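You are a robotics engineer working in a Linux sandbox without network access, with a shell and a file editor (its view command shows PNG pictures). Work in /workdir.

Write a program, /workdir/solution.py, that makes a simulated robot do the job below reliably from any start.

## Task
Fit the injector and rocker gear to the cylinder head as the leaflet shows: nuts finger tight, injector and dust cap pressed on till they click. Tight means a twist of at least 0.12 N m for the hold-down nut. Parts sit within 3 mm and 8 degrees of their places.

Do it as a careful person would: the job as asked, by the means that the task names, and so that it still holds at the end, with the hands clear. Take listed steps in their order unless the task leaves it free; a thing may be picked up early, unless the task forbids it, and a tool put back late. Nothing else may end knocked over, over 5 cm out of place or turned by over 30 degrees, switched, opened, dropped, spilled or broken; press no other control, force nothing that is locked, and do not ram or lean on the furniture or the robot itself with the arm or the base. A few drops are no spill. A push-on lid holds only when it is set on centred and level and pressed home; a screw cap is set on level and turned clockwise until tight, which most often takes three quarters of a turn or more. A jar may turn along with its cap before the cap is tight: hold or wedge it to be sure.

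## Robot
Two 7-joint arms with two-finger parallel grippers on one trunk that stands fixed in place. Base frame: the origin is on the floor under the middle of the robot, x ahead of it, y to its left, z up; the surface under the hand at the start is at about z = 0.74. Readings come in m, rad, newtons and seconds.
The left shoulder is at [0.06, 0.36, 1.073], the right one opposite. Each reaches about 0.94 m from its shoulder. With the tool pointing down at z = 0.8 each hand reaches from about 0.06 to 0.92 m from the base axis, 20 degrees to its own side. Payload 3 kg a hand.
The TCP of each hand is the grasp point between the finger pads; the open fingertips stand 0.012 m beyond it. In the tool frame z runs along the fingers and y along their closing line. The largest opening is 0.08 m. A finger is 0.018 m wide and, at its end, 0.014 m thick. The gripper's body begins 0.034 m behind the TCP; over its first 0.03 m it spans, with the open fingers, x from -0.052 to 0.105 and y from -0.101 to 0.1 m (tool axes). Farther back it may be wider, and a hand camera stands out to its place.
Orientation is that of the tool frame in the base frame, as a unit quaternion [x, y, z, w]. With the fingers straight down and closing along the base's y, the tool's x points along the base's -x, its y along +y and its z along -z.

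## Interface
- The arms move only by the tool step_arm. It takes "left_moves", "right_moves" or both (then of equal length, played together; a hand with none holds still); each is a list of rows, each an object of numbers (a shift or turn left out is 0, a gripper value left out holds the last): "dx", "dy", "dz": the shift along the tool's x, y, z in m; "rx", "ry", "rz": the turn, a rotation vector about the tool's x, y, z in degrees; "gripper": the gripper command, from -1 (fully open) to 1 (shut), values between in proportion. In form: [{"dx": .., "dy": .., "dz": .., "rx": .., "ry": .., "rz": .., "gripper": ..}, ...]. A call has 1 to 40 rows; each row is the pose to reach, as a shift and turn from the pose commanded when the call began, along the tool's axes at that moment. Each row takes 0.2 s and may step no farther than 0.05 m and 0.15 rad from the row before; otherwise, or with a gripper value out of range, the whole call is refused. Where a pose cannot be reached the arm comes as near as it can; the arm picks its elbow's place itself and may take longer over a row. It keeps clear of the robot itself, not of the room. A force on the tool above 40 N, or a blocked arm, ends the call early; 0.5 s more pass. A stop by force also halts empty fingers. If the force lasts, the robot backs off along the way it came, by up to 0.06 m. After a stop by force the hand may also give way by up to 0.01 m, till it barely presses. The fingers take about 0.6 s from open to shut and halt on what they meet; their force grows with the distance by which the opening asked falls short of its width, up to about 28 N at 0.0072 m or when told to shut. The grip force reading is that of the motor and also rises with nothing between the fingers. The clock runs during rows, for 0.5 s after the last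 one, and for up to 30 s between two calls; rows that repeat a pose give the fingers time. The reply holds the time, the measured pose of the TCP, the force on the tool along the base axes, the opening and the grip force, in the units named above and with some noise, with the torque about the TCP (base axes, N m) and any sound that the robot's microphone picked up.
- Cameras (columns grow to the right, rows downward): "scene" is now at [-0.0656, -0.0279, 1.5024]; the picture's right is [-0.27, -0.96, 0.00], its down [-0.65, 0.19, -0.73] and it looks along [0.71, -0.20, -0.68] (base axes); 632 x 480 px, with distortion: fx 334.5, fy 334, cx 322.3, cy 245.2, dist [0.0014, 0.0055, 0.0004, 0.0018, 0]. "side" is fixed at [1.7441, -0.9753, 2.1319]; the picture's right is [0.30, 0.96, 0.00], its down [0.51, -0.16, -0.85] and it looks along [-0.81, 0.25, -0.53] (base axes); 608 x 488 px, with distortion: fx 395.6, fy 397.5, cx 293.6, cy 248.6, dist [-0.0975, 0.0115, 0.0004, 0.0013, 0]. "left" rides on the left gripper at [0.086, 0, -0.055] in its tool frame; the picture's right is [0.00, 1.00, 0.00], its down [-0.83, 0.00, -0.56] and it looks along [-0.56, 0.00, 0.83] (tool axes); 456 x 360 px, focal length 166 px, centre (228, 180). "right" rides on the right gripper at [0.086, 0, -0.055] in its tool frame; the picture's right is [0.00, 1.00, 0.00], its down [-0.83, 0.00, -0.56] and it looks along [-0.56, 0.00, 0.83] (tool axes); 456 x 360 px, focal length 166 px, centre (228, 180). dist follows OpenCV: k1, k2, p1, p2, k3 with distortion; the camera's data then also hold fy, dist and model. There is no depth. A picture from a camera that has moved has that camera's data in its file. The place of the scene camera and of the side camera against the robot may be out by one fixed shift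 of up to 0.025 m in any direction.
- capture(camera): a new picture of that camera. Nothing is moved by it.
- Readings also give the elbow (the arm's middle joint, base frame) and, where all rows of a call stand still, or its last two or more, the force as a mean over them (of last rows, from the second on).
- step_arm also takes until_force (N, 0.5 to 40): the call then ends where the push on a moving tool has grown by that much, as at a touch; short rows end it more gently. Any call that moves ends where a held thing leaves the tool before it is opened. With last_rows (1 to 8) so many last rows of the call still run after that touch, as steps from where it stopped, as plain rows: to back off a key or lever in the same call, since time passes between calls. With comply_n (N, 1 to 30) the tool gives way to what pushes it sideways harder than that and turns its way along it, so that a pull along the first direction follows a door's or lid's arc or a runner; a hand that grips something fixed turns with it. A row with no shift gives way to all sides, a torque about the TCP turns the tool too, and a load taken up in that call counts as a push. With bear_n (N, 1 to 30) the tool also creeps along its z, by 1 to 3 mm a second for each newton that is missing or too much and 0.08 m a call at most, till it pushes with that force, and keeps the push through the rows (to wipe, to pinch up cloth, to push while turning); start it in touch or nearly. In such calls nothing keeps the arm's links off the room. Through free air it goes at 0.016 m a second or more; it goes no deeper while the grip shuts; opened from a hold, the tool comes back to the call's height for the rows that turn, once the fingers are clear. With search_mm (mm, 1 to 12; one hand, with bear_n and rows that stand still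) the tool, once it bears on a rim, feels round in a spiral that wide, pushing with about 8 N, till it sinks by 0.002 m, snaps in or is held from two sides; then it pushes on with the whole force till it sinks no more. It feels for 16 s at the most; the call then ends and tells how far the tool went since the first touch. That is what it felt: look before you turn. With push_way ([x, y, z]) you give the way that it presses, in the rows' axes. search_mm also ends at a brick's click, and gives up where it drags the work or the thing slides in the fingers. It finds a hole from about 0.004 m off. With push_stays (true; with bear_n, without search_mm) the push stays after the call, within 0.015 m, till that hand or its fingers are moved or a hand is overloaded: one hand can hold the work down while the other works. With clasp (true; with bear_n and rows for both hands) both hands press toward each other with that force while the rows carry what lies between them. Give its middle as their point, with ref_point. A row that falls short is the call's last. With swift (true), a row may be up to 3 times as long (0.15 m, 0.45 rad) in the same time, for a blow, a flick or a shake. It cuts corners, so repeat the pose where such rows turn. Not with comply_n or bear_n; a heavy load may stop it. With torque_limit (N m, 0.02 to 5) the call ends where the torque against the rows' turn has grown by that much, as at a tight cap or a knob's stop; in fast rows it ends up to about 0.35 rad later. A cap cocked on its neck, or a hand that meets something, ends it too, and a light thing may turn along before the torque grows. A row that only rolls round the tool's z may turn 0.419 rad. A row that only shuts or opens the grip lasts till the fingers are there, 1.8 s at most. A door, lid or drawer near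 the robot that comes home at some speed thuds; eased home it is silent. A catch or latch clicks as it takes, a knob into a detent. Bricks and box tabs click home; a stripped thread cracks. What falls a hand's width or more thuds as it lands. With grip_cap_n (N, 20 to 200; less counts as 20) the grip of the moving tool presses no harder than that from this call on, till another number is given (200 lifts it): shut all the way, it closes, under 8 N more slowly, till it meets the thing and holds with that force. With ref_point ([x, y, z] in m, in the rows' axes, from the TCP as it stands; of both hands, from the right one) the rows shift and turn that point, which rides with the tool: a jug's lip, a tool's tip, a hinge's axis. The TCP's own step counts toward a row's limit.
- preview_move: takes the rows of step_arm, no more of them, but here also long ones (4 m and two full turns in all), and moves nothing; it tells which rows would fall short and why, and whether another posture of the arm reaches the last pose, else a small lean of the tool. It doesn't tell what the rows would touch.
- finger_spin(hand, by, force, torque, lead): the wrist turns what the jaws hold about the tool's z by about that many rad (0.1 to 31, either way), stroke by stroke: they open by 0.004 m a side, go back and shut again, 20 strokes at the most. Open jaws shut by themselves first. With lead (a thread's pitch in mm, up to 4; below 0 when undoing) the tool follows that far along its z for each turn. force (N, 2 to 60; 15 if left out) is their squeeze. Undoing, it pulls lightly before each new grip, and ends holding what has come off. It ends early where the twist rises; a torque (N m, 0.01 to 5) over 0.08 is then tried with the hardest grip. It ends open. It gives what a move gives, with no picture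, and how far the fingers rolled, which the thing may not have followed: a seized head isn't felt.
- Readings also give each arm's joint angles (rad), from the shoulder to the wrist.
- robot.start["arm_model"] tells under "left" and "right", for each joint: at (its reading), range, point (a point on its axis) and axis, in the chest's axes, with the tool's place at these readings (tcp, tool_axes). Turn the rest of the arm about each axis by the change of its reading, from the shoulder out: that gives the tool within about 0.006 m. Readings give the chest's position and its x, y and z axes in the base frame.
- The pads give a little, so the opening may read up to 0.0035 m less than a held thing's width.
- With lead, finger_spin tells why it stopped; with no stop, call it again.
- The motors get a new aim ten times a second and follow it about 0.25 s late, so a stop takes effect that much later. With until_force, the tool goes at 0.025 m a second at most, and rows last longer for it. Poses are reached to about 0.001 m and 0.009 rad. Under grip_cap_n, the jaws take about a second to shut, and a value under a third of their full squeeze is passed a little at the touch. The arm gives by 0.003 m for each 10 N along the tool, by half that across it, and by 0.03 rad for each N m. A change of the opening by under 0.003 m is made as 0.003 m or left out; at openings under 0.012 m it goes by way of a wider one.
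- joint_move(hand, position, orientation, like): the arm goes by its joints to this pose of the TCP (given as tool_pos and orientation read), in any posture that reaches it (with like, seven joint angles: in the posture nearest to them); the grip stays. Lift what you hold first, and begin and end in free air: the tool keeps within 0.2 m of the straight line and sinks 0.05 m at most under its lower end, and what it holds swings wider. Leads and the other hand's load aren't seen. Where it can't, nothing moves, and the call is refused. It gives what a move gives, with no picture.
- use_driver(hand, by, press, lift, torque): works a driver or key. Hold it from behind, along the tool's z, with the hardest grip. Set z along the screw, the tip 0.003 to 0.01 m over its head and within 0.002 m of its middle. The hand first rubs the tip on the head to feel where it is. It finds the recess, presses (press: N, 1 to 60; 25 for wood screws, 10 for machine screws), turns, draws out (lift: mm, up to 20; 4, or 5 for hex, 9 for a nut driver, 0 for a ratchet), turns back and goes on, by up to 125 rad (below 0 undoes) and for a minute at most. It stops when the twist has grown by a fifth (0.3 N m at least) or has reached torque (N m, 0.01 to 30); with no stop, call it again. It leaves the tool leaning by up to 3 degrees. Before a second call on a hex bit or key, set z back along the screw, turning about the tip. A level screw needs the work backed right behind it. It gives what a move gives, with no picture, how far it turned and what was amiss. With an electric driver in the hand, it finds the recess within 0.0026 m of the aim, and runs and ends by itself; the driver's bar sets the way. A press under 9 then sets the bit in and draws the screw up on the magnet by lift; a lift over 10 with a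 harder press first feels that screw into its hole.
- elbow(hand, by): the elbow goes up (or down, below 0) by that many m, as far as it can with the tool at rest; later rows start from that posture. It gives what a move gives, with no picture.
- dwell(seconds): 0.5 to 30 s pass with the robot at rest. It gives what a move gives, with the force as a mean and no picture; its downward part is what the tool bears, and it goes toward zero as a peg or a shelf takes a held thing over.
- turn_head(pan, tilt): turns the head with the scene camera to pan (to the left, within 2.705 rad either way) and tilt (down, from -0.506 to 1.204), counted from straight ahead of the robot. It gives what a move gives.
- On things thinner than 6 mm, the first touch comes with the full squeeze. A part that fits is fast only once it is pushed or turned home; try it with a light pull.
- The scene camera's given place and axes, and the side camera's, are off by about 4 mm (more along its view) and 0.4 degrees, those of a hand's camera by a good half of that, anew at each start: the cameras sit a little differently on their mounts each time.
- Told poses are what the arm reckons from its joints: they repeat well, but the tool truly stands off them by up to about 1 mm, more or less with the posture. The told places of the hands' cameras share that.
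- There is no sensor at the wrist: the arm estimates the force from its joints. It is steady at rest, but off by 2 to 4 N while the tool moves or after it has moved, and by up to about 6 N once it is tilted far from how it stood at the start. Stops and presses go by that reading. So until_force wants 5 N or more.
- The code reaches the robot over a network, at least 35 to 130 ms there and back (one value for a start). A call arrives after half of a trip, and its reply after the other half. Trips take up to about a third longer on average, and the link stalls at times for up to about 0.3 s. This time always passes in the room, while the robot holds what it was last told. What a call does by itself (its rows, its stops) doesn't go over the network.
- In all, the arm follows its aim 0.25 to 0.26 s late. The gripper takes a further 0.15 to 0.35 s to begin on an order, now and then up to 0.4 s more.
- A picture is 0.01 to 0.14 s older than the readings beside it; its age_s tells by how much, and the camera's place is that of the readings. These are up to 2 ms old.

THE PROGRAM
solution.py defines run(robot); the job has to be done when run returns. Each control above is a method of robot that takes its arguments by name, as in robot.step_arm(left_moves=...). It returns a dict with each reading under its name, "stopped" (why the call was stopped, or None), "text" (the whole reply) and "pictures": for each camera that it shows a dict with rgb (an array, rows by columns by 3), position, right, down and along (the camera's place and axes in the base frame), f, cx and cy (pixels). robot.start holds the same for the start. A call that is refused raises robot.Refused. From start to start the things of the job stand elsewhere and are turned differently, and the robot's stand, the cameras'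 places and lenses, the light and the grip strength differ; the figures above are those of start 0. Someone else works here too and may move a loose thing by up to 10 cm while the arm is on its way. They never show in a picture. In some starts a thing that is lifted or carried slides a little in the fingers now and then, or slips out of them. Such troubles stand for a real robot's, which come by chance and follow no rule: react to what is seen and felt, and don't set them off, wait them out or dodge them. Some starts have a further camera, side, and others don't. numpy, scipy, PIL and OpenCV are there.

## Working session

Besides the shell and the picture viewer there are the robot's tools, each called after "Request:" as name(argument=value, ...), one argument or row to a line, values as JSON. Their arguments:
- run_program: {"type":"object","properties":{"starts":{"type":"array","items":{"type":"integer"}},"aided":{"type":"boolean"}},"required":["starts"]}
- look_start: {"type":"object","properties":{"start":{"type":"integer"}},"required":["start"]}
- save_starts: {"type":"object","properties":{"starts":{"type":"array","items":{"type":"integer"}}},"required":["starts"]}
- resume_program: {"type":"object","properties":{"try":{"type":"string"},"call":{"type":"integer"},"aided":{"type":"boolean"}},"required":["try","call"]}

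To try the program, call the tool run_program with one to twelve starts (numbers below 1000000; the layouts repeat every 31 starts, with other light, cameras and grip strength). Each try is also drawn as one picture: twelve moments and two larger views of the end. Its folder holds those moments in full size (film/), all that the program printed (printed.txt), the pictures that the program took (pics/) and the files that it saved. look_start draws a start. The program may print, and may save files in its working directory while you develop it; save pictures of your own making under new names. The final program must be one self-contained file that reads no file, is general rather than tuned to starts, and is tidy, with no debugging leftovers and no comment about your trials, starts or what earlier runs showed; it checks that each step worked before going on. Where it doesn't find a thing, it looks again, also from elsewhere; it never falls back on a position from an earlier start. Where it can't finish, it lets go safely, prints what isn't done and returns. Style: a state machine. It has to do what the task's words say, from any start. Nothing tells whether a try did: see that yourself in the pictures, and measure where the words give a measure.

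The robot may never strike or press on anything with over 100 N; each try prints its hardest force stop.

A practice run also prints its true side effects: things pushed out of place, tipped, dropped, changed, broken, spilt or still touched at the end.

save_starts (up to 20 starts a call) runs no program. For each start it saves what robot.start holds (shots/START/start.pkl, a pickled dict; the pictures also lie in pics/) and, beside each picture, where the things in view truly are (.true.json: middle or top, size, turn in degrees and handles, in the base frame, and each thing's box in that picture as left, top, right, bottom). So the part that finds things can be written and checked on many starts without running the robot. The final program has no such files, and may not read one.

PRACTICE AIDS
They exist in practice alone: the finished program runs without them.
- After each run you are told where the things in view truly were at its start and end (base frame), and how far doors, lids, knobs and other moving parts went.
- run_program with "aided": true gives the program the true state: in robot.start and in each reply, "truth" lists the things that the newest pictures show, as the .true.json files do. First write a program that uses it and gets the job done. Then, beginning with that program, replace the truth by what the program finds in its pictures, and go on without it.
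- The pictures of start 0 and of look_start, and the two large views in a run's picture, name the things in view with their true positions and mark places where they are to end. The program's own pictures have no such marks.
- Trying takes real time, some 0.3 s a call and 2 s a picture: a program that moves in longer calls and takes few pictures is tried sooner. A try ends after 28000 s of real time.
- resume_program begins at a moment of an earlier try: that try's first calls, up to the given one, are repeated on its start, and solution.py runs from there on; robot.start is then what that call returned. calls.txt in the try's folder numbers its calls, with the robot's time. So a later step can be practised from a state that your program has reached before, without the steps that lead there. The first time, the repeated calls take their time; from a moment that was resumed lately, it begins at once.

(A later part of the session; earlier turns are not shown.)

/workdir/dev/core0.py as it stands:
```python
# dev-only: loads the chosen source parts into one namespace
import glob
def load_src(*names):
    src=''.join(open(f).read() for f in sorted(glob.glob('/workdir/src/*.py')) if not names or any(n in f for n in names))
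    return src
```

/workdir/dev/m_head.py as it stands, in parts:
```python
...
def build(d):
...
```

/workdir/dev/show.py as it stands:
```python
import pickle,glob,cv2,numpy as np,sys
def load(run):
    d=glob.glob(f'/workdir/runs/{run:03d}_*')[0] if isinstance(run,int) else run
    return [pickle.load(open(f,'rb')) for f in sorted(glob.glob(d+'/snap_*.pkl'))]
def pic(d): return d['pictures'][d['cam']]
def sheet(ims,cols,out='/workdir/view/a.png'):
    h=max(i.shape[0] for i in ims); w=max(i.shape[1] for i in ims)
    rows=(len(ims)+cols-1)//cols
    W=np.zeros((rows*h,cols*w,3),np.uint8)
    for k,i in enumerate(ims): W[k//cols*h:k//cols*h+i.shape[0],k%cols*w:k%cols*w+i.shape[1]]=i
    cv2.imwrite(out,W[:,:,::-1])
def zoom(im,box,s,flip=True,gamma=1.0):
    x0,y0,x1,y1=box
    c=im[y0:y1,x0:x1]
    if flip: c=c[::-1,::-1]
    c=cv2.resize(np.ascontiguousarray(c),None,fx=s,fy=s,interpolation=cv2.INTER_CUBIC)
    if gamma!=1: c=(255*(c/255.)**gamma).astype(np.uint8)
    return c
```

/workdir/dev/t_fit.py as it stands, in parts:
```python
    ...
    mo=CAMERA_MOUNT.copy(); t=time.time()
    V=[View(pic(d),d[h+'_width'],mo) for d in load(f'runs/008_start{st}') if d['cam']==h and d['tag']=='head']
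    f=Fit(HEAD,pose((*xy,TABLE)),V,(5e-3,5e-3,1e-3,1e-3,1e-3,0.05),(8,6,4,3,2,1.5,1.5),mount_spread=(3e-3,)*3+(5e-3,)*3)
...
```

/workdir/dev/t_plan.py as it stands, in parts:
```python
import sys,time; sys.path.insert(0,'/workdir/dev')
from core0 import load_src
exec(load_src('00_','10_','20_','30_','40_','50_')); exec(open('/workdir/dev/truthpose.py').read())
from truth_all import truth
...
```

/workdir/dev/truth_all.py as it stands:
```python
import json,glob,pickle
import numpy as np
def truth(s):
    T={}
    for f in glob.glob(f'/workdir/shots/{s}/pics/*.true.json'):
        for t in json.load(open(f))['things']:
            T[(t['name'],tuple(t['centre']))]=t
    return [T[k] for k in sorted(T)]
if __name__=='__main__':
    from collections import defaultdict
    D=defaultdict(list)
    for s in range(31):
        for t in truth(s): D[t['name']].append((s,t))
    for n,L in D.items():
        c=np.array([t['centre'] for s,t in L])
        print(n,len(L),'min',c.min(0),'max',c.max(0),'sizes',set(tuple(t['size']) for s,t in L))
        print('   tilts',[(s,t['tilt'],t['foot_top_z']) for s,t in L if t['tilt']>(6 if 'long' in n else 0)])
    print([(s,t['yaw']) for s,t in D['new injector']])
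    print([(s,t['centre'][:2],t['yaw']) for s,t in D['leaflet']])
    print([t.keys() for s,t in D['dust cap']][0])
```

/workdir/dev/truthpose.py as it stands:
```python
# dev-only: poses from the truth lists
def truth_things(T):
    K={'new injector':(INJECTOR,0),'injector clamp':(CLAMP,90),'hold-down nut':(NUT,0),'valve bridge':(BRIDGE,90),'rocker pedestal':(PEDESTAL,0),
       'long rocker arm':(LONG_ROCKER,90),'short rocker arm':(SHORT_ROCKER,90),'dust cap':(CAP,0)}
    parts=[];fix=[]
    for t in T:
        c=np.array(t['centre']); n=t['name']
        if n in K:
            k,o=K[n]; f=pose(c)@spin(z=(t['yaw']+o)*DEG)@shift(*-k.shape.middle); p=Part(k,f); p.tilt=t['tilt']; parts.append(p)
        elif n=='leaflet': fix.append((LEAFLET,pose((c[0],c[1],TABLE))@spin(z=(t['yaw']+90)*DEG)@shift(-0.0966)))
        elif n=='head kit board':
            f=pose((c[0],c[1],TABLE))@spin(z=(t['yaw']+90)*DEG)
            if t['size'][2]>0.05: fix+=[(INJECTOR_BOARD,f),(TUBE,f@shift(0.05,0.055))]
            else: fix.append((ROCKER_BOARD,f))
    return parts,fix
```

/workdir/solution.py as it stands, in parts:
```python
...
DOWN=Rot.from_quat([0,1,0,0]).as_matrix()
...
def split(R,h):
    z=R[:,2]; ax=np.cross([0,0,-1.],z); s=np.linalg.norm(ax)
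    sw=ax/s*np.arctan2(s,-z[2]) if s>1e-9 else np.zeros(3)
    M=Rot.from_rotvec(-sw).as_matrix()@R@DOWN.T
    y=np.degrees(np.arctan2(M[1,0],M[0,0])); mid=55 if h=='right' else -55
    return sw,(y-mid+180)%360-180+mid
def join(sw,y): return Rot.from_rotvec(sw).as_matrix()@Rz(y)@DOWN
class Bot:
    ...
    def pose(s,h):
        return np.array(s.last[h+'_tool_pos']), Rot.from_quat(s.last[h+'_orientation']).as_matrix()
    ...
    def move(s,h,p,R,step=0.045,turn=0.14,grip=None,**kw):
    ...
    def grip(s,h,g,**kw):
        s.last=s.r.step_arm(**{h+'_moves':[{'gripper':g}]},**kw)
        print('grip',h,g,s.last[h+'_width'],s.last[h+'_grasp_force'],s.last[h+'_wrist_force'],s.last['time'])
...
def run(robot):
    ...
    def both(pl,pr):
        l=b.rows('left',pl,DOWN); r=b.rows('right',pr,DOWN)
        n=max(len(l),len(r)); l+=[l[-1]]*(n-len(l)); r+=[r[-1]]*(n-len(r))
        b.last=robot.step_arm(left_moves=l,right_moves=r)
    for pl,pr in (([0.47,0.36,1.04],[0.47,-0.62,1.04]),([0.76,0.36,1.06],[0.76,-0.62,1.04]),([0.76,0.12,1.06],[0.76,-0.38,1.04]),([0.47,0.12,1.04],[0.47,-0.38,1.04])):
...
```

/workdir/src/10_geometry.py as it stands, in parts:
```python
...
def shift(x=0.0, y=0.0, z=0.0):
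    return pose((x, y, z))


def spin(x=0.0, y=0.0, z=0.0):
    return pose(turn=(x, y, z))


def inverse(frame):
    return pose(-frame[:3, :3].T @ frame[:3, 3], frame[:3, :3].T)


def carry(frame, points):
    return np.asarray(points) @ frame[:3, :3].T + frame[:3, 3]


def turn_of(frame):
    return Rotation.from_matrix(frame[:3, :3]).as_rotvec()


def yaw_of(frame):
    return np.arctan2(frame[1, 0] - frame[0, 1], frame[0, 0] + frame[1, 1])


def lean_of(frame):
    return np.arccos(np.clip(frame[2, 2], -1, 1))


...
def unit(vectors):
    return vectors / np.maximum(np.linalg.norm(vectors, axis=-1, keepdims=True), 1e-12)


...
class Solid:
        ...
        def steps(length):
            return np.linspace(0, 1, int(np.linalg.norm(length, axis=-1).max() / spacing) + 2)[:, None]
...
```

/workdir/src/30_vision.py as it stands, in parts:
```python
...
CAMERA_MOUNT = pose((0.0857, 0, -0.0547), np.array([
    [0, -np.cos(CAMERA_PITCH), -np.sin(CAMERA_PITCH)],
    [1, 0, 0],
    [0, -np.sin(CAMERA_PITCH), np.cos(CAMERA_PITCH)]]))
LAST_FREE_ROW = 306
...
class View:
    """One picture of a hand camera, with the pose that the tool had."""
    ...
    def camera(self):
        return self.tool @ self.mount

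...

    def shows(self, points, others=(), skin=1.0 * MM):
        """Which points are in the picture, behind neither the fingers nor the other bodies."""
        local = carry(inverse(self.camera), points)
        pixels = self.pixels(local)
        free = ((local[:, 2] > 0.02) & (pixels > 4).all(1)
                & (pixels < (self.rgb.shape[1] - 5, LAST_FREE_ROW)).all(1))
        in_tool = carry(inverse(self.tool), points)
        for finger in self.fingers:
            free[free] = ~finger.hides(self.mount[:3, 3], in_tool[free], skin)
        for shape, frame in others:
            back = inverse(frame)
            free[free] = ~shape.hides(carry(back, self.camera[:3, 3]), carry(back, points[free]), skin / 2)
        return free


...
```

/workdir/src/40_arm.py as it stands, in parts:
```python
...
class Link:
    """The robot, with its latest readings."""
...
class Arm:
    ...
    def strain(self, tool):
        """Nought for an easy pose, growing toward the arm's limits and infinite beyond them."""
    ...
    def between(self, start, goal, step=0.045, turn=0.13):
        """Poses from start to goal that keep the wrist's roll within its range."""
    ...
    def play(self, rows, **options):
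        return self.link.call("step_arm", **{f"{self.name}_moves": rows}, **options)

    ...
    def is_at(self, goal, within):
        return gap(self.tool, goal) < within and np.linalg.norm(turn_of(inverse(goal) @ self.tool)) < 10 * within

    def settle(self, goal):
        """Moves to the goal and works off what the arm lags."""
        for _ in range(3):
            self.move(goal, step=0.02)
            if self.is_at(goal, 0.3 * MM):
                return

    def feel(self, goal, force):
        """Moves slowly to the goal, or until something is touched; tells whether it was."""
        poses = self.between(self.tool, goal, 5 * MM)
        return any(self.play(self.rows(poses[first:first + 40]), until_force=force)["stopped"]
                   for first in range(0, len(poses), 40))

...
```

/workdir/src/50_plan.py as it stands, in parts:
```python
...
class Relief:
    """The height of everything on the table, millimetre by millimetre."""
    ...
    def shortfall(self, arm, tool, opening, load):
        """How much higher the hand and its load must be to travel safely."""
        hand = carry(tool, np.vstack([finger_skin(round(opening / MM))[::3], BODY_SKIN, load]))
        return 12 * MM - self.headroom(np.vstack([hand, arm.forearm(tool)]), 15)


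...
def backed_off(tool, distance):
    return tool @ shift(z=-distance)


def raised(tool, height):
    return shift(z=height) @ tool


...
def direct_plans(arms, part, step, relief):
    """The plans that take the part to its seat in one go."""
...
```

```bash
cd /workdir && cat > src/35_atlas.py <<'EOF'


# ---------------------------------------------------------------- finding things on the table

class Atlas:
    """Pictures laid onto level planes over the table, in which the outlines of things are sought."""

    CELL = 2.5 * MM
    LAYER = 4 * MM

    def __init__(self, views, bodies=(), low=(0.26, -0.92), high=(1.1, 0.62)):
        self.views, self.bodies, self.low = views, bodies, np.array(low)
        axes = [np.arange(a, b, self.CELL, dtype=np.float32) for a, b in zip(low, high)]
        self.places = np.stack(np.meshgrid(*axes, indexing="ij"), -1)
        self.free = [view.free_pixels(bodies) for view in views]
        self.layers = {}

    def laid(self, height):
        """Each picture's colours on a level plane, and how much each cell of it is worth."""
        points = np.dstack([self.places, np.full(self.places.shape[:2], height, np.float32)])
        for view, free in zip(self.views, self.free):
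            local = cv2.transform(points, inverse(view.camera)[:3])
            pixels = view.pixels(local).astype(np.float32)
            drop = view.camera[2, 3] - height
            sharpness = (drop / np.maximum(local[..., 2], 0.02) / np.linalg.norm(local, axis=2)) ** 2
            worth = cv2.remap(free, pixels, None, cv2.INTER_NEAREST) * (local[..., 2] > 0.03) * sharpness
            yield cv2.remap(view.rgb, pixels, None, cv2.INTER_LINEAR), worth.astype(np.float32)

    def edges(self, layer):
        """The direction of the edges on a layer, as cosine and sine of twice their angle."""
        if layer not in self.layers:
            total, weight = 0, 0.5
            for colours, worth in self.laid(TABLE + layer * self.LAYER):
                tones = np.sqrt(colours + 10)
                along_x, along_y = (cv2.Sobel(tones, -1, *order) for order in ((0, 1), (1, 0)))
                xx, yy, xy = (cv2.transform(product, np.ones((1, 3)))
                              for product in (along_x ** 2, along_y ** 2, along_x * along_y))
                total = total + np.array([xx - yy, 2 * xy]) * (worth / (xx + yy + 25))
                weight = weight + worth
            self.layers[layer] = total / weight
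        return self.layers[layer]

    def votes(self, shape, frame):
        """How well the shape's upper edges match the pictures if it is moved to each cell."""
        up = frame[2, :3]
        upper = shape.sharp & (np.maximum(shape.first @ up, shape.second @ up) > 0.45)
        points = carry(frame, shape.points[upper])
        across = shape.tangents[upper] @ frame[:2, :3].T
        angles, lengths = np.arctan2(across[:, 0], -across[:, 1]), shape.lengths[upper]
        layers = np.round((points[:, 2] - TABLE) / self.LAYER).astype(int)
        cells = np.round(points[:, :2] / self.CELL).astype(int)
        half = np.abs(cells).max(0)
        total = 0
        for layer in np.unique(layers):
            on = layers == layer
            for field, wave in zip(self.edges(layer), (np.cos, np.sin)):
                kernel = np.zeros(2 * half + 1, np.float32)
                np.add.at(kernel, tuple((cells[on] + half).T), lengths[on] * wave(2 * angles[on]))
                total = total + cv2.filter2D(field, -1, kernel, borderType=cv2.BORDER_CONSTANT)
        return total / lengths.sum()

    def peaks(self, merit, count, apart):
        size = 2 * int(apart / self.CELL) + 1
        tops = np.argwhere((merit >= cv2.dilate(merit, np.ones((size, size)))) & (merit > 0))
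        return [tuple(cell) for cell in sorted(tops, key=lambda cell: -merit[tuple(cell)])[:count]]

    def sightings(self, shape, headings, heights, count):
        """The likeliest poses of a shape that stands upright at one of the heights."""
        frames = [shift(z=height) @ spin(z=heading) @ shift(*-shape.middle[:2])
                  for height in heights for heading in headings]
        best = np.full(self.places.shape[:2], -1, np.float32)
        which = np.zeros(best.shape, int)
        for index, frame in enumerate(frames):
            votes = self.votes(shape, frame)
            which[votes > best] = index
            best = np.maximum(best, votes)
        return [(best[cell], shift(*self.places[cell]) @ frames[which[cell]])
                for cell in self.peaks(best, count, 15 * MM)]
EOF
python3 - <<'EOF'
s=open('/workdir/src/30_vision.py').read()
s=s.replace('''    def shows(self, points''','''    def free_pixels(self, bodies=()):
        """Marks the pixels that show neither the hand nor one of the bodies."""
        free = np.zeros(self.rgb.shape[:2], np.uint8)
        free[1:LAST_FREE_ROW, 1:-1] = 1
        corners = [carry(self.tool, finger.corners) for finger in self.fingers]
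        corners += [carry(frame, solid.corners) for shape, frame in bodies for solid in shape.solids]
        for points in corners:
            local = carry(inverse(self.camera), points)
            if local[:, 2].max() > 0.02:
                outline = np.clip(self.pixels(local), -20000, 20000).round().astype(np.int32)
                cv2.fillConvexPoly(free, cv2.convexHull(outline), 0)
        return cv2.erode(free, np.ones((5, 5)))

    def shows(self, points''')
open('/workdir/src/30_vision.py','w').write(s)
EOF
cat > dev/t_atlas.py <<'EOF'
import sys,time; sys.path.insert(0,'/workdir/dev')
from core0 import load_src
exec(load_src('00_','10_','20_','30_','35_')); exec(open('/workdir/dev/truthpose.py').read())
from truth_all import truth
from show import *
np.set_printoptions(precision=3,suppress=True,linewidth=170)
ims=[]
for st in (0,10,14,17):
    V=[View(pic(d),d[d['cam']+'_width'],CAMERA_MOUNT.copy()) for d in load(f'runs/008_start{st}') if d['tag']=='survey']
    t=time.time(); A=Atlas(V)
    S=A.sightings(HEAD,np.arange(-20,21,4)*DEG,[TABLE],3)
    print(st,[(round(float(m),2),f[:2,3],round(yaw_of(f)/DEG)) for m,f in S],time.time()-t)
    head=S[0][1]
    A=Atlas(V,[(HEAD,head)])
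    parts,fix=truth_things(truth(st))
    for sh,name in ((INJECTOR_BOARD,'A'),(ROCKER_BOARD,'B'),(LEAFLET,'L'),(INJECTOR.shape,'I')):
        t=time.time(); S=A.sightings(sh,np.arange(-20,21,4)*DEG if name!='I' else [0],[TABLE+0.012*(name=='I')],3)
        print('  ',name,[(round(float(m),2),f[:2,3],round(yaw_of(f)/DEG)) for m,f in S],round(time.time()-t,1),'true',[(f[:2,3],round(yaw_of(f)/DEG)) for s,f in fix if s is sh])
    L=list(A.laid(TABLE+0.012)); w=sum(x[1]**2 for x in L)+1e-6
    ims.append((sum(c*(x**2)[...,None] for c,x in L)/w[...,None]).astype(np.uint8)[::-1,::-1])
    e=A.edges(3); ims.append(np.clip(np.dstack([np.hypot(*e)]*3)*300,0,255).astype(np.uint8)[::-1,::-1])
sheet(ims,2)
EOF
python3 dev/t_atlas.py
```

```text
0 [(0.54, array([ 0.64 , -0.208]), 0), (0.21, array([ 0.59 , -0.208]), 0), (0.2, array([ 0.64 , -0.235]), 0)] 2.2924411296844482
   A [(0.72, array([0.642, 0.027]), 0), (0.41, array([ 0.607, -0.478]), 4), (0.37, array([ 0.605, -0.448]), 4)] 0.3 true [(array([0.643, 0.027]), 0)]
   B [(0.55, array([ 0.61 , -0.463]), 4), (0.31, array([0.647, 0.012]), 0), (0.31, array([0.647, 0.045]), 0)] 0.5 true [(array([ 0.611, -0.466]), 2)]
   L [(0.33, array([ 0.623, -0.485]), 0), (0.31, array([0.829, 0.097]), 8), (0.31, array([ 0.623, -0.533]), 0)] 11.6 true [(array([0.833, 0.099]), 6)]
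   I [(0.38, array([0.692, 0.082]), 0), (0.24, array([ 0.38, -0.59]), 0), (0.23, array([0.532, 0.575]), 0)] 0.1 true []
10 [(0.49, array([ 0.642, -0.01 ]), 0), (0.21, array([ 0.592, -0.01 ]), 0), (0.2, array([ 0.64 , -0.048]), 0)] 2.132343053817749
   A [(0.74, array([0.64, 0.24]), 0), (0.47, array([ 0.635, -0.285]), 0), (0.4, array([ 0.645, -0.255]), 0)] 0.3 true [(array([0.64, 0.24]), 0)]
   B [(0.73, array([ 0.64, -0.27]), 0), (0.33, array([0.645, 0.225]), 0), (0.33, array([ 0.96, -0.5 ]), 0)] 0.5 true []
   L [(0.35, array([ 0.623, -0.41 ]), 0), (0.32, array([ 0.543, -0.173]), 0), (0.31, array([ 0.641, -0.105]), 0)] 11.5 true [(array([0.843, 0.299]), 2)]
   I [(0.34, array([0.692, 0.297]), 0), (0.2, array([0.51, 0.08]), 0), (0.17, array([0.71, 0.18]), 0)] 0.1 true []
14 [(0.52, array([ 0.635, -0.31 ]), 0), (0.21, array([ 0.587, -0.31 ]), 0), (0.19, array([ 0.627, -0.58 ]), 0)] 2.151695489883423
   A [(0.58, array([ 0.642, -0.06 ]), 0), (0.44, array([ 0.635, -0.563]), 0), (0.38, array([ 0.635, -0.588]), 0)] 0.3 true [(array([ 0.648, -0.06 ]), 1)]
   B [(0.67, array([ 0.64 , -0.575]), 0), (0.3, array([ 0.645, -0.045]), 0), (0.3, array([ 0.645, -0.075]), 0)] 0.5 true []
   L [(0.31, array([ 0.621, -0.478]), 0), (0.3, array([ 0.621, -0.538]), 0), (0.3, array([ 0.621, -0.51 ]), 0)] 11.6 true []
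   I [(0.33, array([ 0.377, -0.155]), 0), (0.28, array([ 0.4  , -0.123]), 0), (0.2, array([0.697, 0.002]), 0)] 0.1 true []
17 [(0.48, array([ 0.695, -0.36 ]), 0), (0.19, array([ 0.665, -0.36 ]), 0), (0.19, array([ 0.645, -0.358]), 0)] 2.257779836654663
   A [(0.69, array([ 0.682, -0.085]), 4), (0.43, array([ 0.695, -0.61 ]), 0), (0.41, array([0.402, 0.352]), 0)] 0.3 true [(array([ 0.679, -0.087]), 3)]
   B [(0.66, array([ 0.7  , -0.623]), 0), (0.34, array([0.407, 0.367]), 0), (0.33, array([0.407, 0.137]), 0)] 0.5 true []
   L [(0.29, array([ 0.638, -0.535]), 0), (0.29, array([0.653, 0.377]), 0), (0.28, array([ 0.216, -0.008]), 0)] 12.2 true []
   I [(0.33, array([ 0.73, -0.03]), 0), (0.26, array([0.57 , 0.595]), 0), (0.23, array([ 0.68 , -0.618]), 0)] 0.1 true []
```

View /workdir/view/a.png

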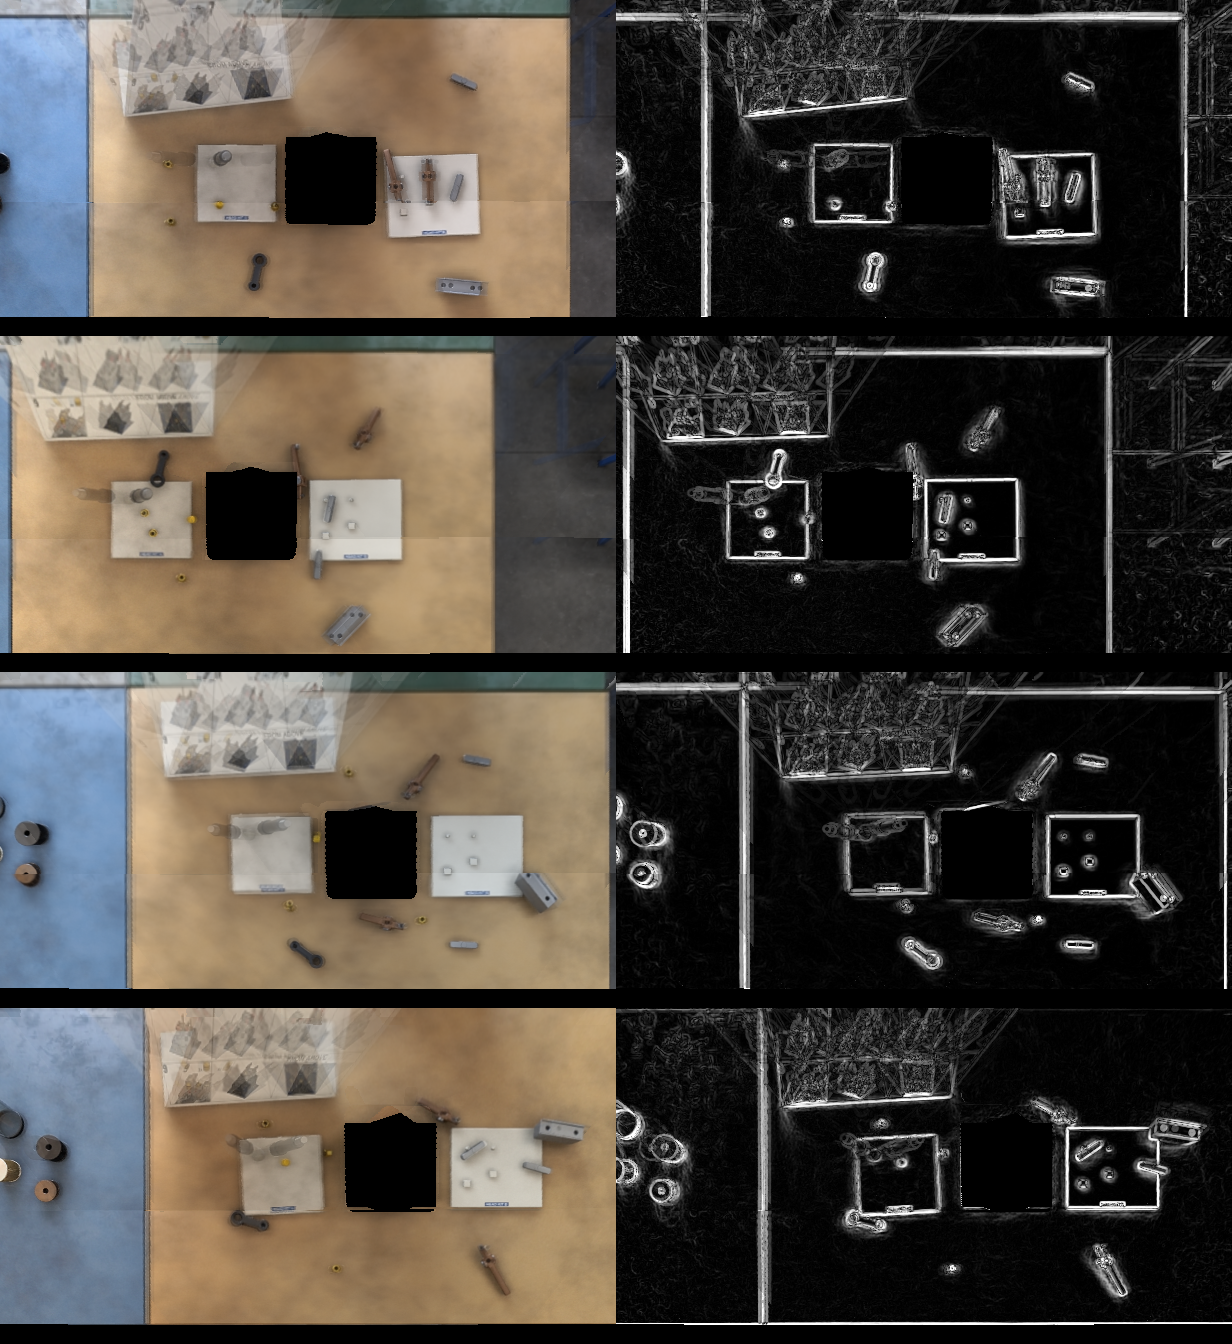

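```bash
cd /workdir && cat >> src/50_plan.py <<'EOF'


def route(arm, goal, relief, opening, load):
    """Poses from the tool to the goal that pass over all that stands between them."""
    line = [arm.tool] + arm.between(arm.tool, goal, 14 * MM, 0.042)
    heights = np.array([tool[2, 3] for tool in line])
    needed = heights + np.maximum([relief.shortfall(arm, tool, opening, load) for tool in line], 0)
    arch = np.minimum(np.maximum.accumulate(needed), np.maximum.accumulate(needed[::-1])[::-1])
    stops = sorted({*range(0, len(line), 3), len(line) - 1})
    return [raised(line[k], arch[max(k - 2, 0):k + 3].max() - heights[k]) for k in stops] + [goal]
EOF
cat > src/60_job.py <<'EOF'


# ---------------------------------------------------------------- the job

NO_LOAD = np.zeros((0, 3))
SURVEY_SPOTS = (((0.47, 0.36), (0.47, -0.62)), ((0.76, 0.36), (0.76, -0.62)),
                ((0.76, 0.12), (0.76, -0.38)), ((0.47, 0.12), (0.47, -0.38)),
                (None, (0.47, -0.13)), (None, (0.76, -0.13)))


class Job:
    """A state machine: each state is a method that returns the next one."""

    def __init__(self, robot):
        self.link = Link(robot)
        self.arms = [Arm(self.link, name) for name in ("left", "right")]
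        self.head, self.fixtures, self.parts, self.seated = None, [], [], []
        self.steps = list(STEPS)
        self.part = self.plan = self.held = None

    def run(self):
        state = self.survey
        while state:
            state = state()

    @property
    def step(self):
        return self.steps[0]

    @property
    def arm(self):
        return self.plan.arm

    def bodies(self, head=None):
        """All that stands on the table, but for the part being worked on."""
        head = self.head if head is None else head
        return ([(HEAD, head)] + self.fixtures + [(kind.shape, head @ seat) for kind, seat in self.seated]
                + [(part.kind.shape, part.frame) for part in self.parts if part is not self.part])

    def travel(self, arm, goal, opening=None):
        for other in self.arms:
            if other is not arm and not other.is_at(other.rest, 0.02):
                other.move(*route(other, other.rest, Relief(self.bodies()), other.opening, NO_LOAD))
        bodies, load = self.bodies(), NO_LOAD
        if self.held is not None:
            load = carry(self.held, self.part.kind.skin)
        elif self.part:
            bodies.append((self.part.kind.shape, self.part.frame))
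        arm.move(*route(arm, goal, Relief(bodies), max(opening or 0, arm.opening), load), opening=opening)

    def survey_views(self):
        views = []
        for spots in SURVEY_SPOTS:
            for arm, spot in zip(self.arms, spots):
                arm.move(pose((*spot, TABLE + 0.31)) @ DOWN if spot else arm.rest)
                if spot:
                    views.append(arm.look())
        return views

    def survey(self):
        self.views = self.survey_views()
        _, self.head = Atlas(self.views).sightings(HEAD, np.arange(-20, 21, 4) * DEG, [TABLE], 1)[0]
        self.head = Fit(HEAD, self.head, self.views, (0.005, 0.005, 0.001, 0.002, 0.002, 0.05), (3, 2, 1.5)).frame
        return self.calibrate

    def calibrate(self):
        for arm in self.arms[::-1]:
            views = []
            centre = carry(self.head, (0.01, 0, 0))
            toward = unit((centre - arm.shoulder) * (1, 1, 0))
            bearing = np.arctan2(toward[1], toward[0])
            for turn, lean, height in ((85, 0, 0.27), (0, 0, 0.26), (0, -25, 0.3), (-85, 0, 0.27), (-140, 0, 0.33)):
                tool = pose(centre + height * UP) @ spin(z=bearing + arm.side * turn * DEG) @ spin(y=lean * DEG) @ DOWN
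                tool = tool @ shift(x=0.04 * bool(lean))
                while arm.strain(tool) > 3:
                    tool = shift(*-0.01 * toward) @ tool
                self.travel(arm, tool)
                views.append(arm.look())
            views += [view for view in self.views if view.mount is arm.mount]
            arm.head = Fit(HEAD, self.head, views, (0.005, 0.005, 0.0007, 0.001, 0.001, 0.03),
                           (6, 4, 3, 2, 1.5, 1.5), mount_spread=(3 * MM,) * 3 + (0.005,) * 3).frame
        self.head = self.arms[1].head
        return self.find_parts

    def choose(self):
        if not self.steps:
            return None
        options = []
        for self.part in [part for part in self.parts if part.kind is self.step.kind]:
            options += [(plan, self.part) for plan in direct_plans(self.arms, self.part, self.step, Relief(self.bodies()))]
        self.plan, self.part = min(options, key=lambda option: option[0].cost)
        return self.inspect

    def inspect(self):
        arm, part = self.arm, self.part
        for _ in range(3):
            top = carry(part.frame, part.kind.shape.corners)[:, 2].max()
            near = backed_off(self.plan.pick, top + 0.024 - self.plan.pick[2, 3])
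            self.travel(arm, near @ shift(-0.05, 0, -0.05), self.plan.opening)
            views = [arm.look()]
            self.travel(arm, near, self.plan.opening)
            views.append(arm.look())
            part.frame = self.locate(part, views)
            pick = self.plan.pick
            plans = list(direct_plans([arm], part, self.step, Relief(self.bodies())))
            self.plan = min(plans, key=lambda plan: plan.cost + np.linalg.norm(turn_of(inverse(pick) @ plan.pick)))
            if gap(pick, self.plan.pick) < 0.012 and np.linalg.norm(turn_of(inverse(pick) @ self.plan.pick)) < 0.6:
                break
        return self.pick

    def locate(self, part, views):
        turns = np.arange(0, 60, 15) * DEG if part.kind is NUT else [0]
        fits = [Fit(part.kind.shape, part.frame @ spin(z=turn), views, (0.005, 0.005, 0.003, 0.1, 0.1, 0.2),
                    (8, 6, 4, 3, 2, 1.5), self.bodies()) for turn in turns]
        fit = max(fits, key=lambda fit: fit.support)
        if lean_of(fit.frame) < 3 * DEG:
            level = pose(fit.frame[:3, 3]) @ spin(z=yaw_of(fit.frame))
            fit = Fit(part.kind.shape, level, views, (0.002, 0.002, 0.002, 0.003, 0.003, 0.1), (2, 1.5), self.bodies())
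        return fit.frame

    def pick(self):
        arm, plan = self.arm, self.plan
        depth = (plan.pick[:3, 3] - arm.tool[:3, 3]) @ plan.pick[:3, 2]
        arm.settle(backed_off(plan.pick, depth))
        arm.feel(plan.pick, 10)
        arm.settle(plan.pick)
        self.held = inverse(arm.tool) @ plan.frame
        arm.grip(0)
        arm.move(raised(arm.tool, 0.1 if self.part.kind is INJECTOR else 0.03), step=0.015)
        self.see_held(arm.look())
        return self.align

    def see_held(self, view):
        spread = (1 * MM, 1 * MM, 0.3 * MM, 0.02, 0.05, 0.15 if self.part.kind is NUT else 0.03)
        fit = Fit(self.part.kind.shape, view.tool @ self.held, [view], spread, (4, 3, 2, 1.5),
                  pivot=view.tool @ shift(z=PAD_DEPTH))
        self.held = inverse(view.tool) @ fit.frame

    def tool_at(self, head, height):
        return raised(head @ self.plan.target, height) @ inverse(self.held)

    def align(self):
        arm, step = self.arm, self.step
        self.local = arm.head
        self.travel(arm, self.tool_at(self.local, step.entry + 8 * MM))
        for _ in range(2):
            view = arm.look()
            self.see_held(view)
            others = self.bodies(self.local)[1:] + [(self.part.kind.shape, view.tool @ self.held)]
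            self.local = Fit(HEAD, arm.head, [view], (1.5 * MM, 1.5 * MM, 0.7 * MM, 0.001, 0.001, 0.003), (3, 2, 1.5, 1.5),
                             others, pivot=pose(carry(arm.head, step.seat[:3, 3] + step.entry * UP))).frame
            arm.settle(self.tool_at(self.local, step.entry + 4 * MM))
        return self.insert

    def height(self):
        """How far the held part still is above its seat."""
        return (self.arm.tool @ self.held)[2, 3] - (self.local @ self.plan.target)[2, 3]

    def insert(self):
        arm, step = self.arm, self.step
        arm.feel(self.tool_at(self.local, step.slack or -2 * MM), 8)
        if self.height() > step.entry - 3 * MM and step.finish != "tighten":
            arm.play([{}] * 3, bear_n=10, search_mm=3)
            arm.feel(raised(arm.tool, step.slack - self.height()), 8)
        return {"press": self.press, "tighten": self.tighten, None: self.release}[step.finish]

    def press(self):
        self.arm.play([{}] * 15, bear_n=30)
        return self.release

    def tighten(self):
        for _ in range(3):
            reply = self.link.call("finger_spin", hand=self.arm.name, by=31, force=15, torque=0.2, lead=1.5)
            if reply["stopped"]:
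                break
        return self.release

    def release(self):
        arm = self.arm
        arm.grip(self.plan.grip.width + 6 * MM)
        arm.move(backed_off(arm.tool, 0.05), step=0.02)
        arm.look()
        self.seated.append((self.part.kind, self.plan.target))
        self.parts.remove(self.part)
        self.part = self.held = None
        self.steps.pop(0)
        return self.choose


def run(robot):
    Job(robot).run()
EOF
cat > dev/wrap.py <<'EOF'


# ======================= dev wrapper (not part of the final program)
import pickle, time, sys, os, traceback
np.set_printoptions(precision=2, suppress=True, linewidth=200)
LOG = open('log.txt', 'w'); NCALL = [0]; NPIC = [0]; JOB = [None]; TRUTH = {}
def log(*a):
    print(*a, file=LOG, flush=True)
def p6(f): return f"{np.round(f[:3,3]*1000,1)}{np.round(turn_of(f)/DEG,1)}"
_call = Link.call
def call(self, control, **kw):
    try: r = _call(self, control, **kw)
    except Setback as e:
        log('  REFUSED', control, e); raise
    NCALL[0] += 1
    if control == 'capture':
        d = dict(self.readings); d['cam'] = kw['camera']; d['tag'] = STATE[0]; d.pop('arm_model', None)
        d['pictures'] = {kw['camera']: r['pictures'][kw['camera']]}
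        d['step'] = JOB[0].steps[0].name if JOB[0].steps else ''
        pickle.dump(d, open(f'snap_{NPIC[0]:03d}.pkl', 'wb')); NPIC[0] += 1
        for t in r.get('truth', []): TRUTH.setdefault(t['name'], []).append(t)
        return r
    h = kw.get('hand') or ('left' if 'left_moves' in kw else 'right')
    opt = {k: v for k, v in kw.items() if not k.endswith('_moves')}
    rows = kw.get(h + '_moves', [])
    lines = [l for l in r['text'].split('\n') if not l.startswith(('time', 'left', 'right', 'chest', 'head pan', 'truth'))]
    if opt or r['stopped'] or len(rows) == 1 and 'gripper' in rows[0] or VERBOSE:
        extra = ''
        if JOB[0].held is not None and STATE[0] in ('insert', 'press', 'tighten', 'release'): extra = f'h={JOB[0].height()*1000:.1f}'
        log(f"  #{NCALL[0]} t={r['time']:.1f} {control} {h[0]} n={len(rows)} {opt} pos={np.array(r[h+'_tool_pos'])*1000} F={r[h+'_wrist_force']} w={r[h+'_width']*1000:.1f} g={r[h+'_grasp_force']} {extra} STOP={r['stopped']} {' | '.join(lines)[:400]}")
    return r
Link.call = call
VERBOSE = False; STATE = ['']
_look = Arm.look
def look(self):
    v = _look(self); v.number = NPIC[0] - 1; return v
Arm.look = look
_fit = Fit.__init__; FITS = []
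def fit_init(self, shape, frame, views, *a, **k):
    _fit(self, shape, frame, views, *a, **k)
    name = next((kd.name for kd in (s.kind for s in STEPS) if kd.shape is shape), 'head' if shape is HEAD else 'other')
    if STATE[0] not in QUIET:
        log(f"  fit {name} v{[getattr(v,'number',-1) for v in views][:6]} moved {p6(self.motion)} sup {self.support:.2f} at {p6(self.frame)}")
        FITS.append((name, [getattr(v,'number',-1) for v in views], self.frame, [(v.tool.copy(), v.mount.copy()) for v in views]))
Fit.__init__ = fit_init
QUIET = ()
def traced(name, f):
    def g(self, *a):
        STATE[0] = name; JOB[0] = self
        log(f"== {name} [{self.steps[0].name if self.steps else ''}] #{NCALL[0]} t={self.link.readings['time']:.0f} pic {NPIC[0]}" + (f" plan {self.plan.arm.name} cost {self.plan.cost:.1f} pitch {self.plan.grip.pitch/DEG:.0f}" if name == 'pick' else '') + (f" held {p6(self.held)}" if name in ('insert',) else ''))
        try: return f(self, *a)
        except Exception as e:
            log('  EXC', repr(e) if isinstance(e, Setback) else traceback.format_exc()); raise
        finally: pickle.dump(FITS, open('fits.pkl', 'wb'))
    return g
EOF
cat > dev/aid1.py <<'EOF'
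def find_parts(self):
    T=[]
    for n,L in TRUTH.items():
        for t in L:
            if not any(u['name']==n and np.linalg.norm(np.subtract(u['centre'],t['centre']))<0.008 for u in T): T.append(t)
    self.parts,self.fixtures=truth_things(T)
    for a in self.arms: log('mount',a.name,(a.mount[:3,3]-CAMERA_MOUNT[:3,3])*1000,turn_of(a.mount@inverse(CAMERA_MOUNT))/DEG)
    return self.choose
Job.find_parts=find_parts
for n in 'survey calibrate find_parts choose inspect pick align insert press tighten release'.split(): setattr(Job,n,traced(n,getattr(Job,n)))
EOF
cat > build.sh <<'EOF'
#!/bin/bash
# usage: build.sh [dev files...]  -> solution.py
cd /workdir; cat src/*.py "$@" > solution.py; python3 -c "import ast;ast.parse(open('solution.py').read())" && wc -l solution.py
EOF
chmod +x build.sh; ./build.sh dev/wrap.py dev/truthpose.py dev/aid1.py
```

```text
1178 solution.py
```

Request:
run_program(
  starts=[8,11],
  aided=true,
)

```text
start 8: the program crashed; ended at 107 s after 71 calls; force stops 0; side effects: none; picture: runs/009_start8/film.png
truly, at the start (base frame, m): injector clamp middle [0.524, 0.3, 0.751], turned 72.0 degrees; valve bridge middle [0.663, -0.181, 0.755], turned -16.0 degrees; long rocker arm middle [0.48, 0.067, 0.754], turned -156.0 degrees; valve bridge middle [0.788, -0.228, 0.747], turned 35.0 degrees; short rocker arm middle [0.497, -0.278, 0.763], turned 92.0 degrees; rocker pedestal middle [0.49, -0.134, 0.768], turned 153.0 degrees; new injector middle [0.69, 0.345, 0.831], turned -90.0 degrees; dust cap middle [0.591, 0.451, 0.748], turned 35.0 degrees; hold-down nut middle [0.668, 0.435, 0.747], turned -1.0 degrees; hold-down nut middle [0.499, 0.407, 0.747], turned 139.0 degrees; hold-down nut middle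 [0.408, 0.108, 0.747], turned -43.0 degrees; head kit board middle [0.578, -0.261, 0.749], turned -105.0 degrees
truly, at the end (base frame, m): injector clamp middle [0.523, 0.3, 0.751], turned 72.0 degrees; valve bridge middle [0.663, -0.181, 0.755], turned -16.0 degrees; long rocker arm middle [0.48, 0.067, 0.754], turned -156.0 degrees; valve bridge middle [0.788, -0.228, 0.747], turned 35.0 degrees; short rocker arm middle [0.497, -0.278, 0.763], turned 92.0 degrees; rocker pedestal middle [0.49, -0.134, 0.768], turned 153.0 degrees; new injector middle [0.64, 0.04, 0.859], turned -122.0 degrees; dust cap middle [0.591, 0.451, 0.748], turned 35.0 degrees; hold-down nut middle [0.668, 0.435, 0.747], turned -1.0 degrees; hold-down nut middle [0.499, 0.407, 0.747], turned 139.0 degrees; hold-down nut middle [0.408, 0.108, 0.747], turned -43.0 degrees; head kit board middle [0.64, 0.29, 0.788], turned -90.0 degrees; head kit board middle [0.578, -0.261, 0.749], turned -105.0 degrees; leaflet middle [0.92, 0.284, 0.873], turned -94.0 degrees
Traceback (most recent call last):
  File "solution.py", line 1098, in run
    Job(robot).run()
    ~~~~~~~~~~~~~~^^
  File "solution.py", line 931, in run
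    state = state()
  File "solution.py", line 1149, in g
    try: return f(self, *a)
                ~^^^^^^^^^^
  File "solution.py", line 1088, in release
    arm.move(backed_off(arm.tool, 0.05), step=0.02)
    ~~~~~~~~^^^^^^^^^^^^^^^^^^^^^^^^^^^^^^^^^^^^^^^
  File "solution.py", line 758, in move
    raise Setback(f"the {self.name} arm did not get there ({stopped or 'fell short'})")
<run_path>.Setback: the left arm did not get there (fell short)

start 11: the program crashed; ended at 106 s after 71 calls; force stops 0; side effects: none; picture: runs/009_start11/film.png
truly, at the start (base frame, m): injector clamp middle [0.769, 0.405, 0.746], turned -19.0 degrees; valve bridge middle [0.607, -0.318, 0.755], turned -59.0 degrees; long rocker arm middle [0.835, -0.147, 0.759], turned 66.0 degrees; valve bridge middle [0.457, -0.129, 0.747], turned 45.0 degrees; short rocker arm middle [0.723, -0.4, 0.755], turned 89.0 degrees; rocker pedestal middle [0.508, -0.229, 0.761], turned -90.0 degrees; new injector middle [0.666, 0.356, 0.831], turned -89.0 degrees; dust cap middle [0.433, 0.295, 0.748], turned -130.0 degrees; hold-down nut middle [0.789, 0.228, 0.747], turned 29.0 degrees; hold-down nut middle [0.46, 0.096, 0.747], turned 16.0 degrees; hold-down nut middle [0.654, 0.207, 0.754], turned -114.0 degrees; head kit board middle [0.697, -0.228, 0.749], turned -98.0 degrees; head kit board middle [0.618, 0.3, 0.788], turned -89.0 degrees
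truly, at the end (base frame, m): injector clamp middle [0.769, 0.405, 0.746], turned -19.0 degrees; valve bridge middle [0.607, -0.318, 0.755], turned -59.0 degrees; long rocker arm middle [0.835, -0.147, 0.759], turned 66.0 degrees; valve bridge middle [0.457, -0.129, 0.747], turned 45.0 degrees; short rocker arm middle [0.723, -0.4, 0.755], turned 89.0 degrees; rocker pedestal middle [0.508, -0.229, 0.761], turned -90.0 degrees; new injector middle [0.64, 0.04, 0.859], turned -121.0 degrees; dust cap middle [0.433, 0.295, 0.748], turned -130.0 degrees; hold-down nut middle [0.789, 0.228, 0.747], turned 29.0 degrees; hold-down nut middle [0.46, 0.096, 0.747], turned 16.0 degrees; hold-down nut middle [0.654, 0.208, 0.754], turned -114.0 degrees; head kit board middle [0.617, 0.3, 0.788], turned -89.0 degrees; head kit board middle [0.697, -0.228, 0.749], turned -98.0 degrees; leaflet middle [0.927, 0.302, 0.873], turned -91.0 degrees
Traceback (most recent call last):
  File "solution.py", line 1098, in run
    Job(robot).run()
    ~~~~~~~~~~~~~~^^
  File "solution.py", line 931, in run
    state = state()
  File "solution.py", line 1149, in g
    try: return f(self, *a)
                ~^^^^^^^^^^
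  File "solution.py", line 1088, in release
    arm.move(backed_off(arm.tool, 0.05), step=0.02)
    ~~~~~~~~^^^^^^^^^^^^^^^^^^^^^^^^^^^^^^^^^^^^^^^
  File "solution.py", line 758, in move
    raise Setback(f"the {self.name} arm did not get there ({stopped or 'fell short'})")
<run_path>.Setback: the left arm did not get there (fell short)
```

```bash
cd /workdir && sed -n '/== choose/,$p' runs/009_start8/log.txt | cut -c1-420; grep -A3 -e '== press' -e mount runs/009_start11/log.txt | cut -c1-420
```

```text
== choose [injector] #44 t=70 pic 20
== inspect [injector] #44 t=70 pic 20
  fit injector v[20, 21] moved [-0.1 -0.5 -0.8][-0.6  0.   2.2] sup 0.61 at [689.8 343.6 751.2][ -0.5  -0.4 -87.8]
  fit injector v[20, 21] moved [-0.1  1.2  0.3][-0.  -0.   0.5] sup 0.59 at [689.7 344.8 751.5][ -0.   -0.  -87.3]
== pick [injector] #48 t=78 pic 22 plan left cost 0.0 pitch 0
  #52 t=83.0 step_arm l n=10 {'until_force': 10} pos=[690.  345.  884.9] F=[-2.5, -0.1, -0.1] w=30.9 g=0.0  STOP=None 
  #56 t=86.4 step_arm l n=1 {} pos=[690.  344.8 885. ] F=[-2.2, 0.9, -0.8] w=19.4 g=37.5  STOP=None 
  fit injector v[22] moved [0.8 0.1 0. ][-0.1 -1.1 -0.1] sup 0.49 at [690.7 343.3 850.9][ -1.5   0.4 137.9]
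== align [injector] #58 t=88 pic 23
  fit injector v[23] moved [0.1 0.1 0. ][-0.2  0.1 -0.1] sup 0.54 at [639.3  40.6 870.6][ -0.3  -0.3 105.1]
  fit head v[23] moved [-0.5  0.3  0.1][ 0. -0. -0.] sup 0.64 at [639.2  39.8 741.7][-0.1  0.  -0.1]
  fit injector v[24] moved [0.1 0.1 0. ][-0.1  0.2 -0.1] sup 0.53 at [639.7  40.3 867.7][  0.2  -0.1 105.2]
  fit head v[24] moved [ 0.1  0.1 -0. ][ 0.  -0.  -0.1] sup 0.65 at [639.8  39.6 741.5][-0.1  0.  -0.1]
== insert [injector] #67 t=96 pic 25 held [ -0.4   1.3 133.4][179.4  -0.3   1.3]
  #68 t=100.1 step_arm l n=18 {'until_force': 8} pos=[641.   38.9 927.4] F=[-0.3, 0.2, -5.2] w=19.2 g=37.0 h=14.4 STOP=stopped in row 17 (left hand): the force on the tool changed by as much as was asked; the commanded pose now lies on the row's line, as far along as the tool got stopped in row 17 (left hand): the force on the tool changed by as much as was asked; the commanded pose now lies on the row's line, as far
== press [injector] #68 t=100 pic 25
  #69 t=103.7 step_arm l n=15 {'bear_n': 30} pos=[639.9  39.6 912.9] F=[-13.5, 9.0, 26.8] w=19.2 g=37.6 h=-0.1 STOP=None heard: snap
== release [injector] #69 t=104 pic 25
  #70 t=105.7 step_arm l n=1 {} pos=[639.9  39.6 912.9] F=[-0.8, -1.1, -0.9] w=25.4 g=0.0 h=-0.1 STOP=None 
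  EXC Setback('the left arm did not get there (fell short)')
mount left [-0.15  0.02  1.67] [-0.05  0.13 -0.04]
mount right [ 0.93  0.4  -2.71] [-0.28  0.22  0.16]
== choose [injector] #44 t=69 pic 20
== inspect [injector] #44 t=69 pic 20
  fit injector v[20, 21] moved [-0.2 -0.4 -0.8][-0.3  0.   1.8] sup 0.67 at [665.8 355.2 751.2][ -0.2  -0.2 -87.2]
--
== press [injector] #68 t=99 pic 25
  #69 t=103.0 step_arm l n=15 {'bear_n': 30} pos=[639.9  40.2 912.6] F=[-11.0, 10.6, 27.7] w=19.2 g=34.1 h=-0.5 STOP=None heard: snap
== release [injector] #69 t=103 pic 25
  #70 t=105.0 step_arm l n=1 {} pos=[639.8  40.2 912.7] F=[-1.0, -0.7, 0.0] w=25.2 g=0.0 h=-0.4 STOP=None 
```

```bash
cd /workdir && tail -5 runs/009_start8/calls.txt | cut -c1-400; cat runs/009_start8/printed.txt | tail -3 | cut -c1-300; python3 - <<'EOF'
import sys; sys.path.insert(0,'dev')
from show import *
S=load('runs/009_start8')
print(S[-1]['text'][:1500])
sheet([zoom(pic(d)['rgb'],(0,0,456,330),1.4) for d in S[15:25]],3)
EOF
```

```text
67 96.2 s step_arm
68 100.1 s step_arm
69 103.7 s step_arm
70 105.7 s step_arm
71 106.8 s step_arm
  File "solution.py", line 758, in move
    raise Setback(f"the {self.name} arm did not get there ({stopped or 'fell short'})")
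<run_path>.Setback: the left arm did not get there (fell short)
taken
```

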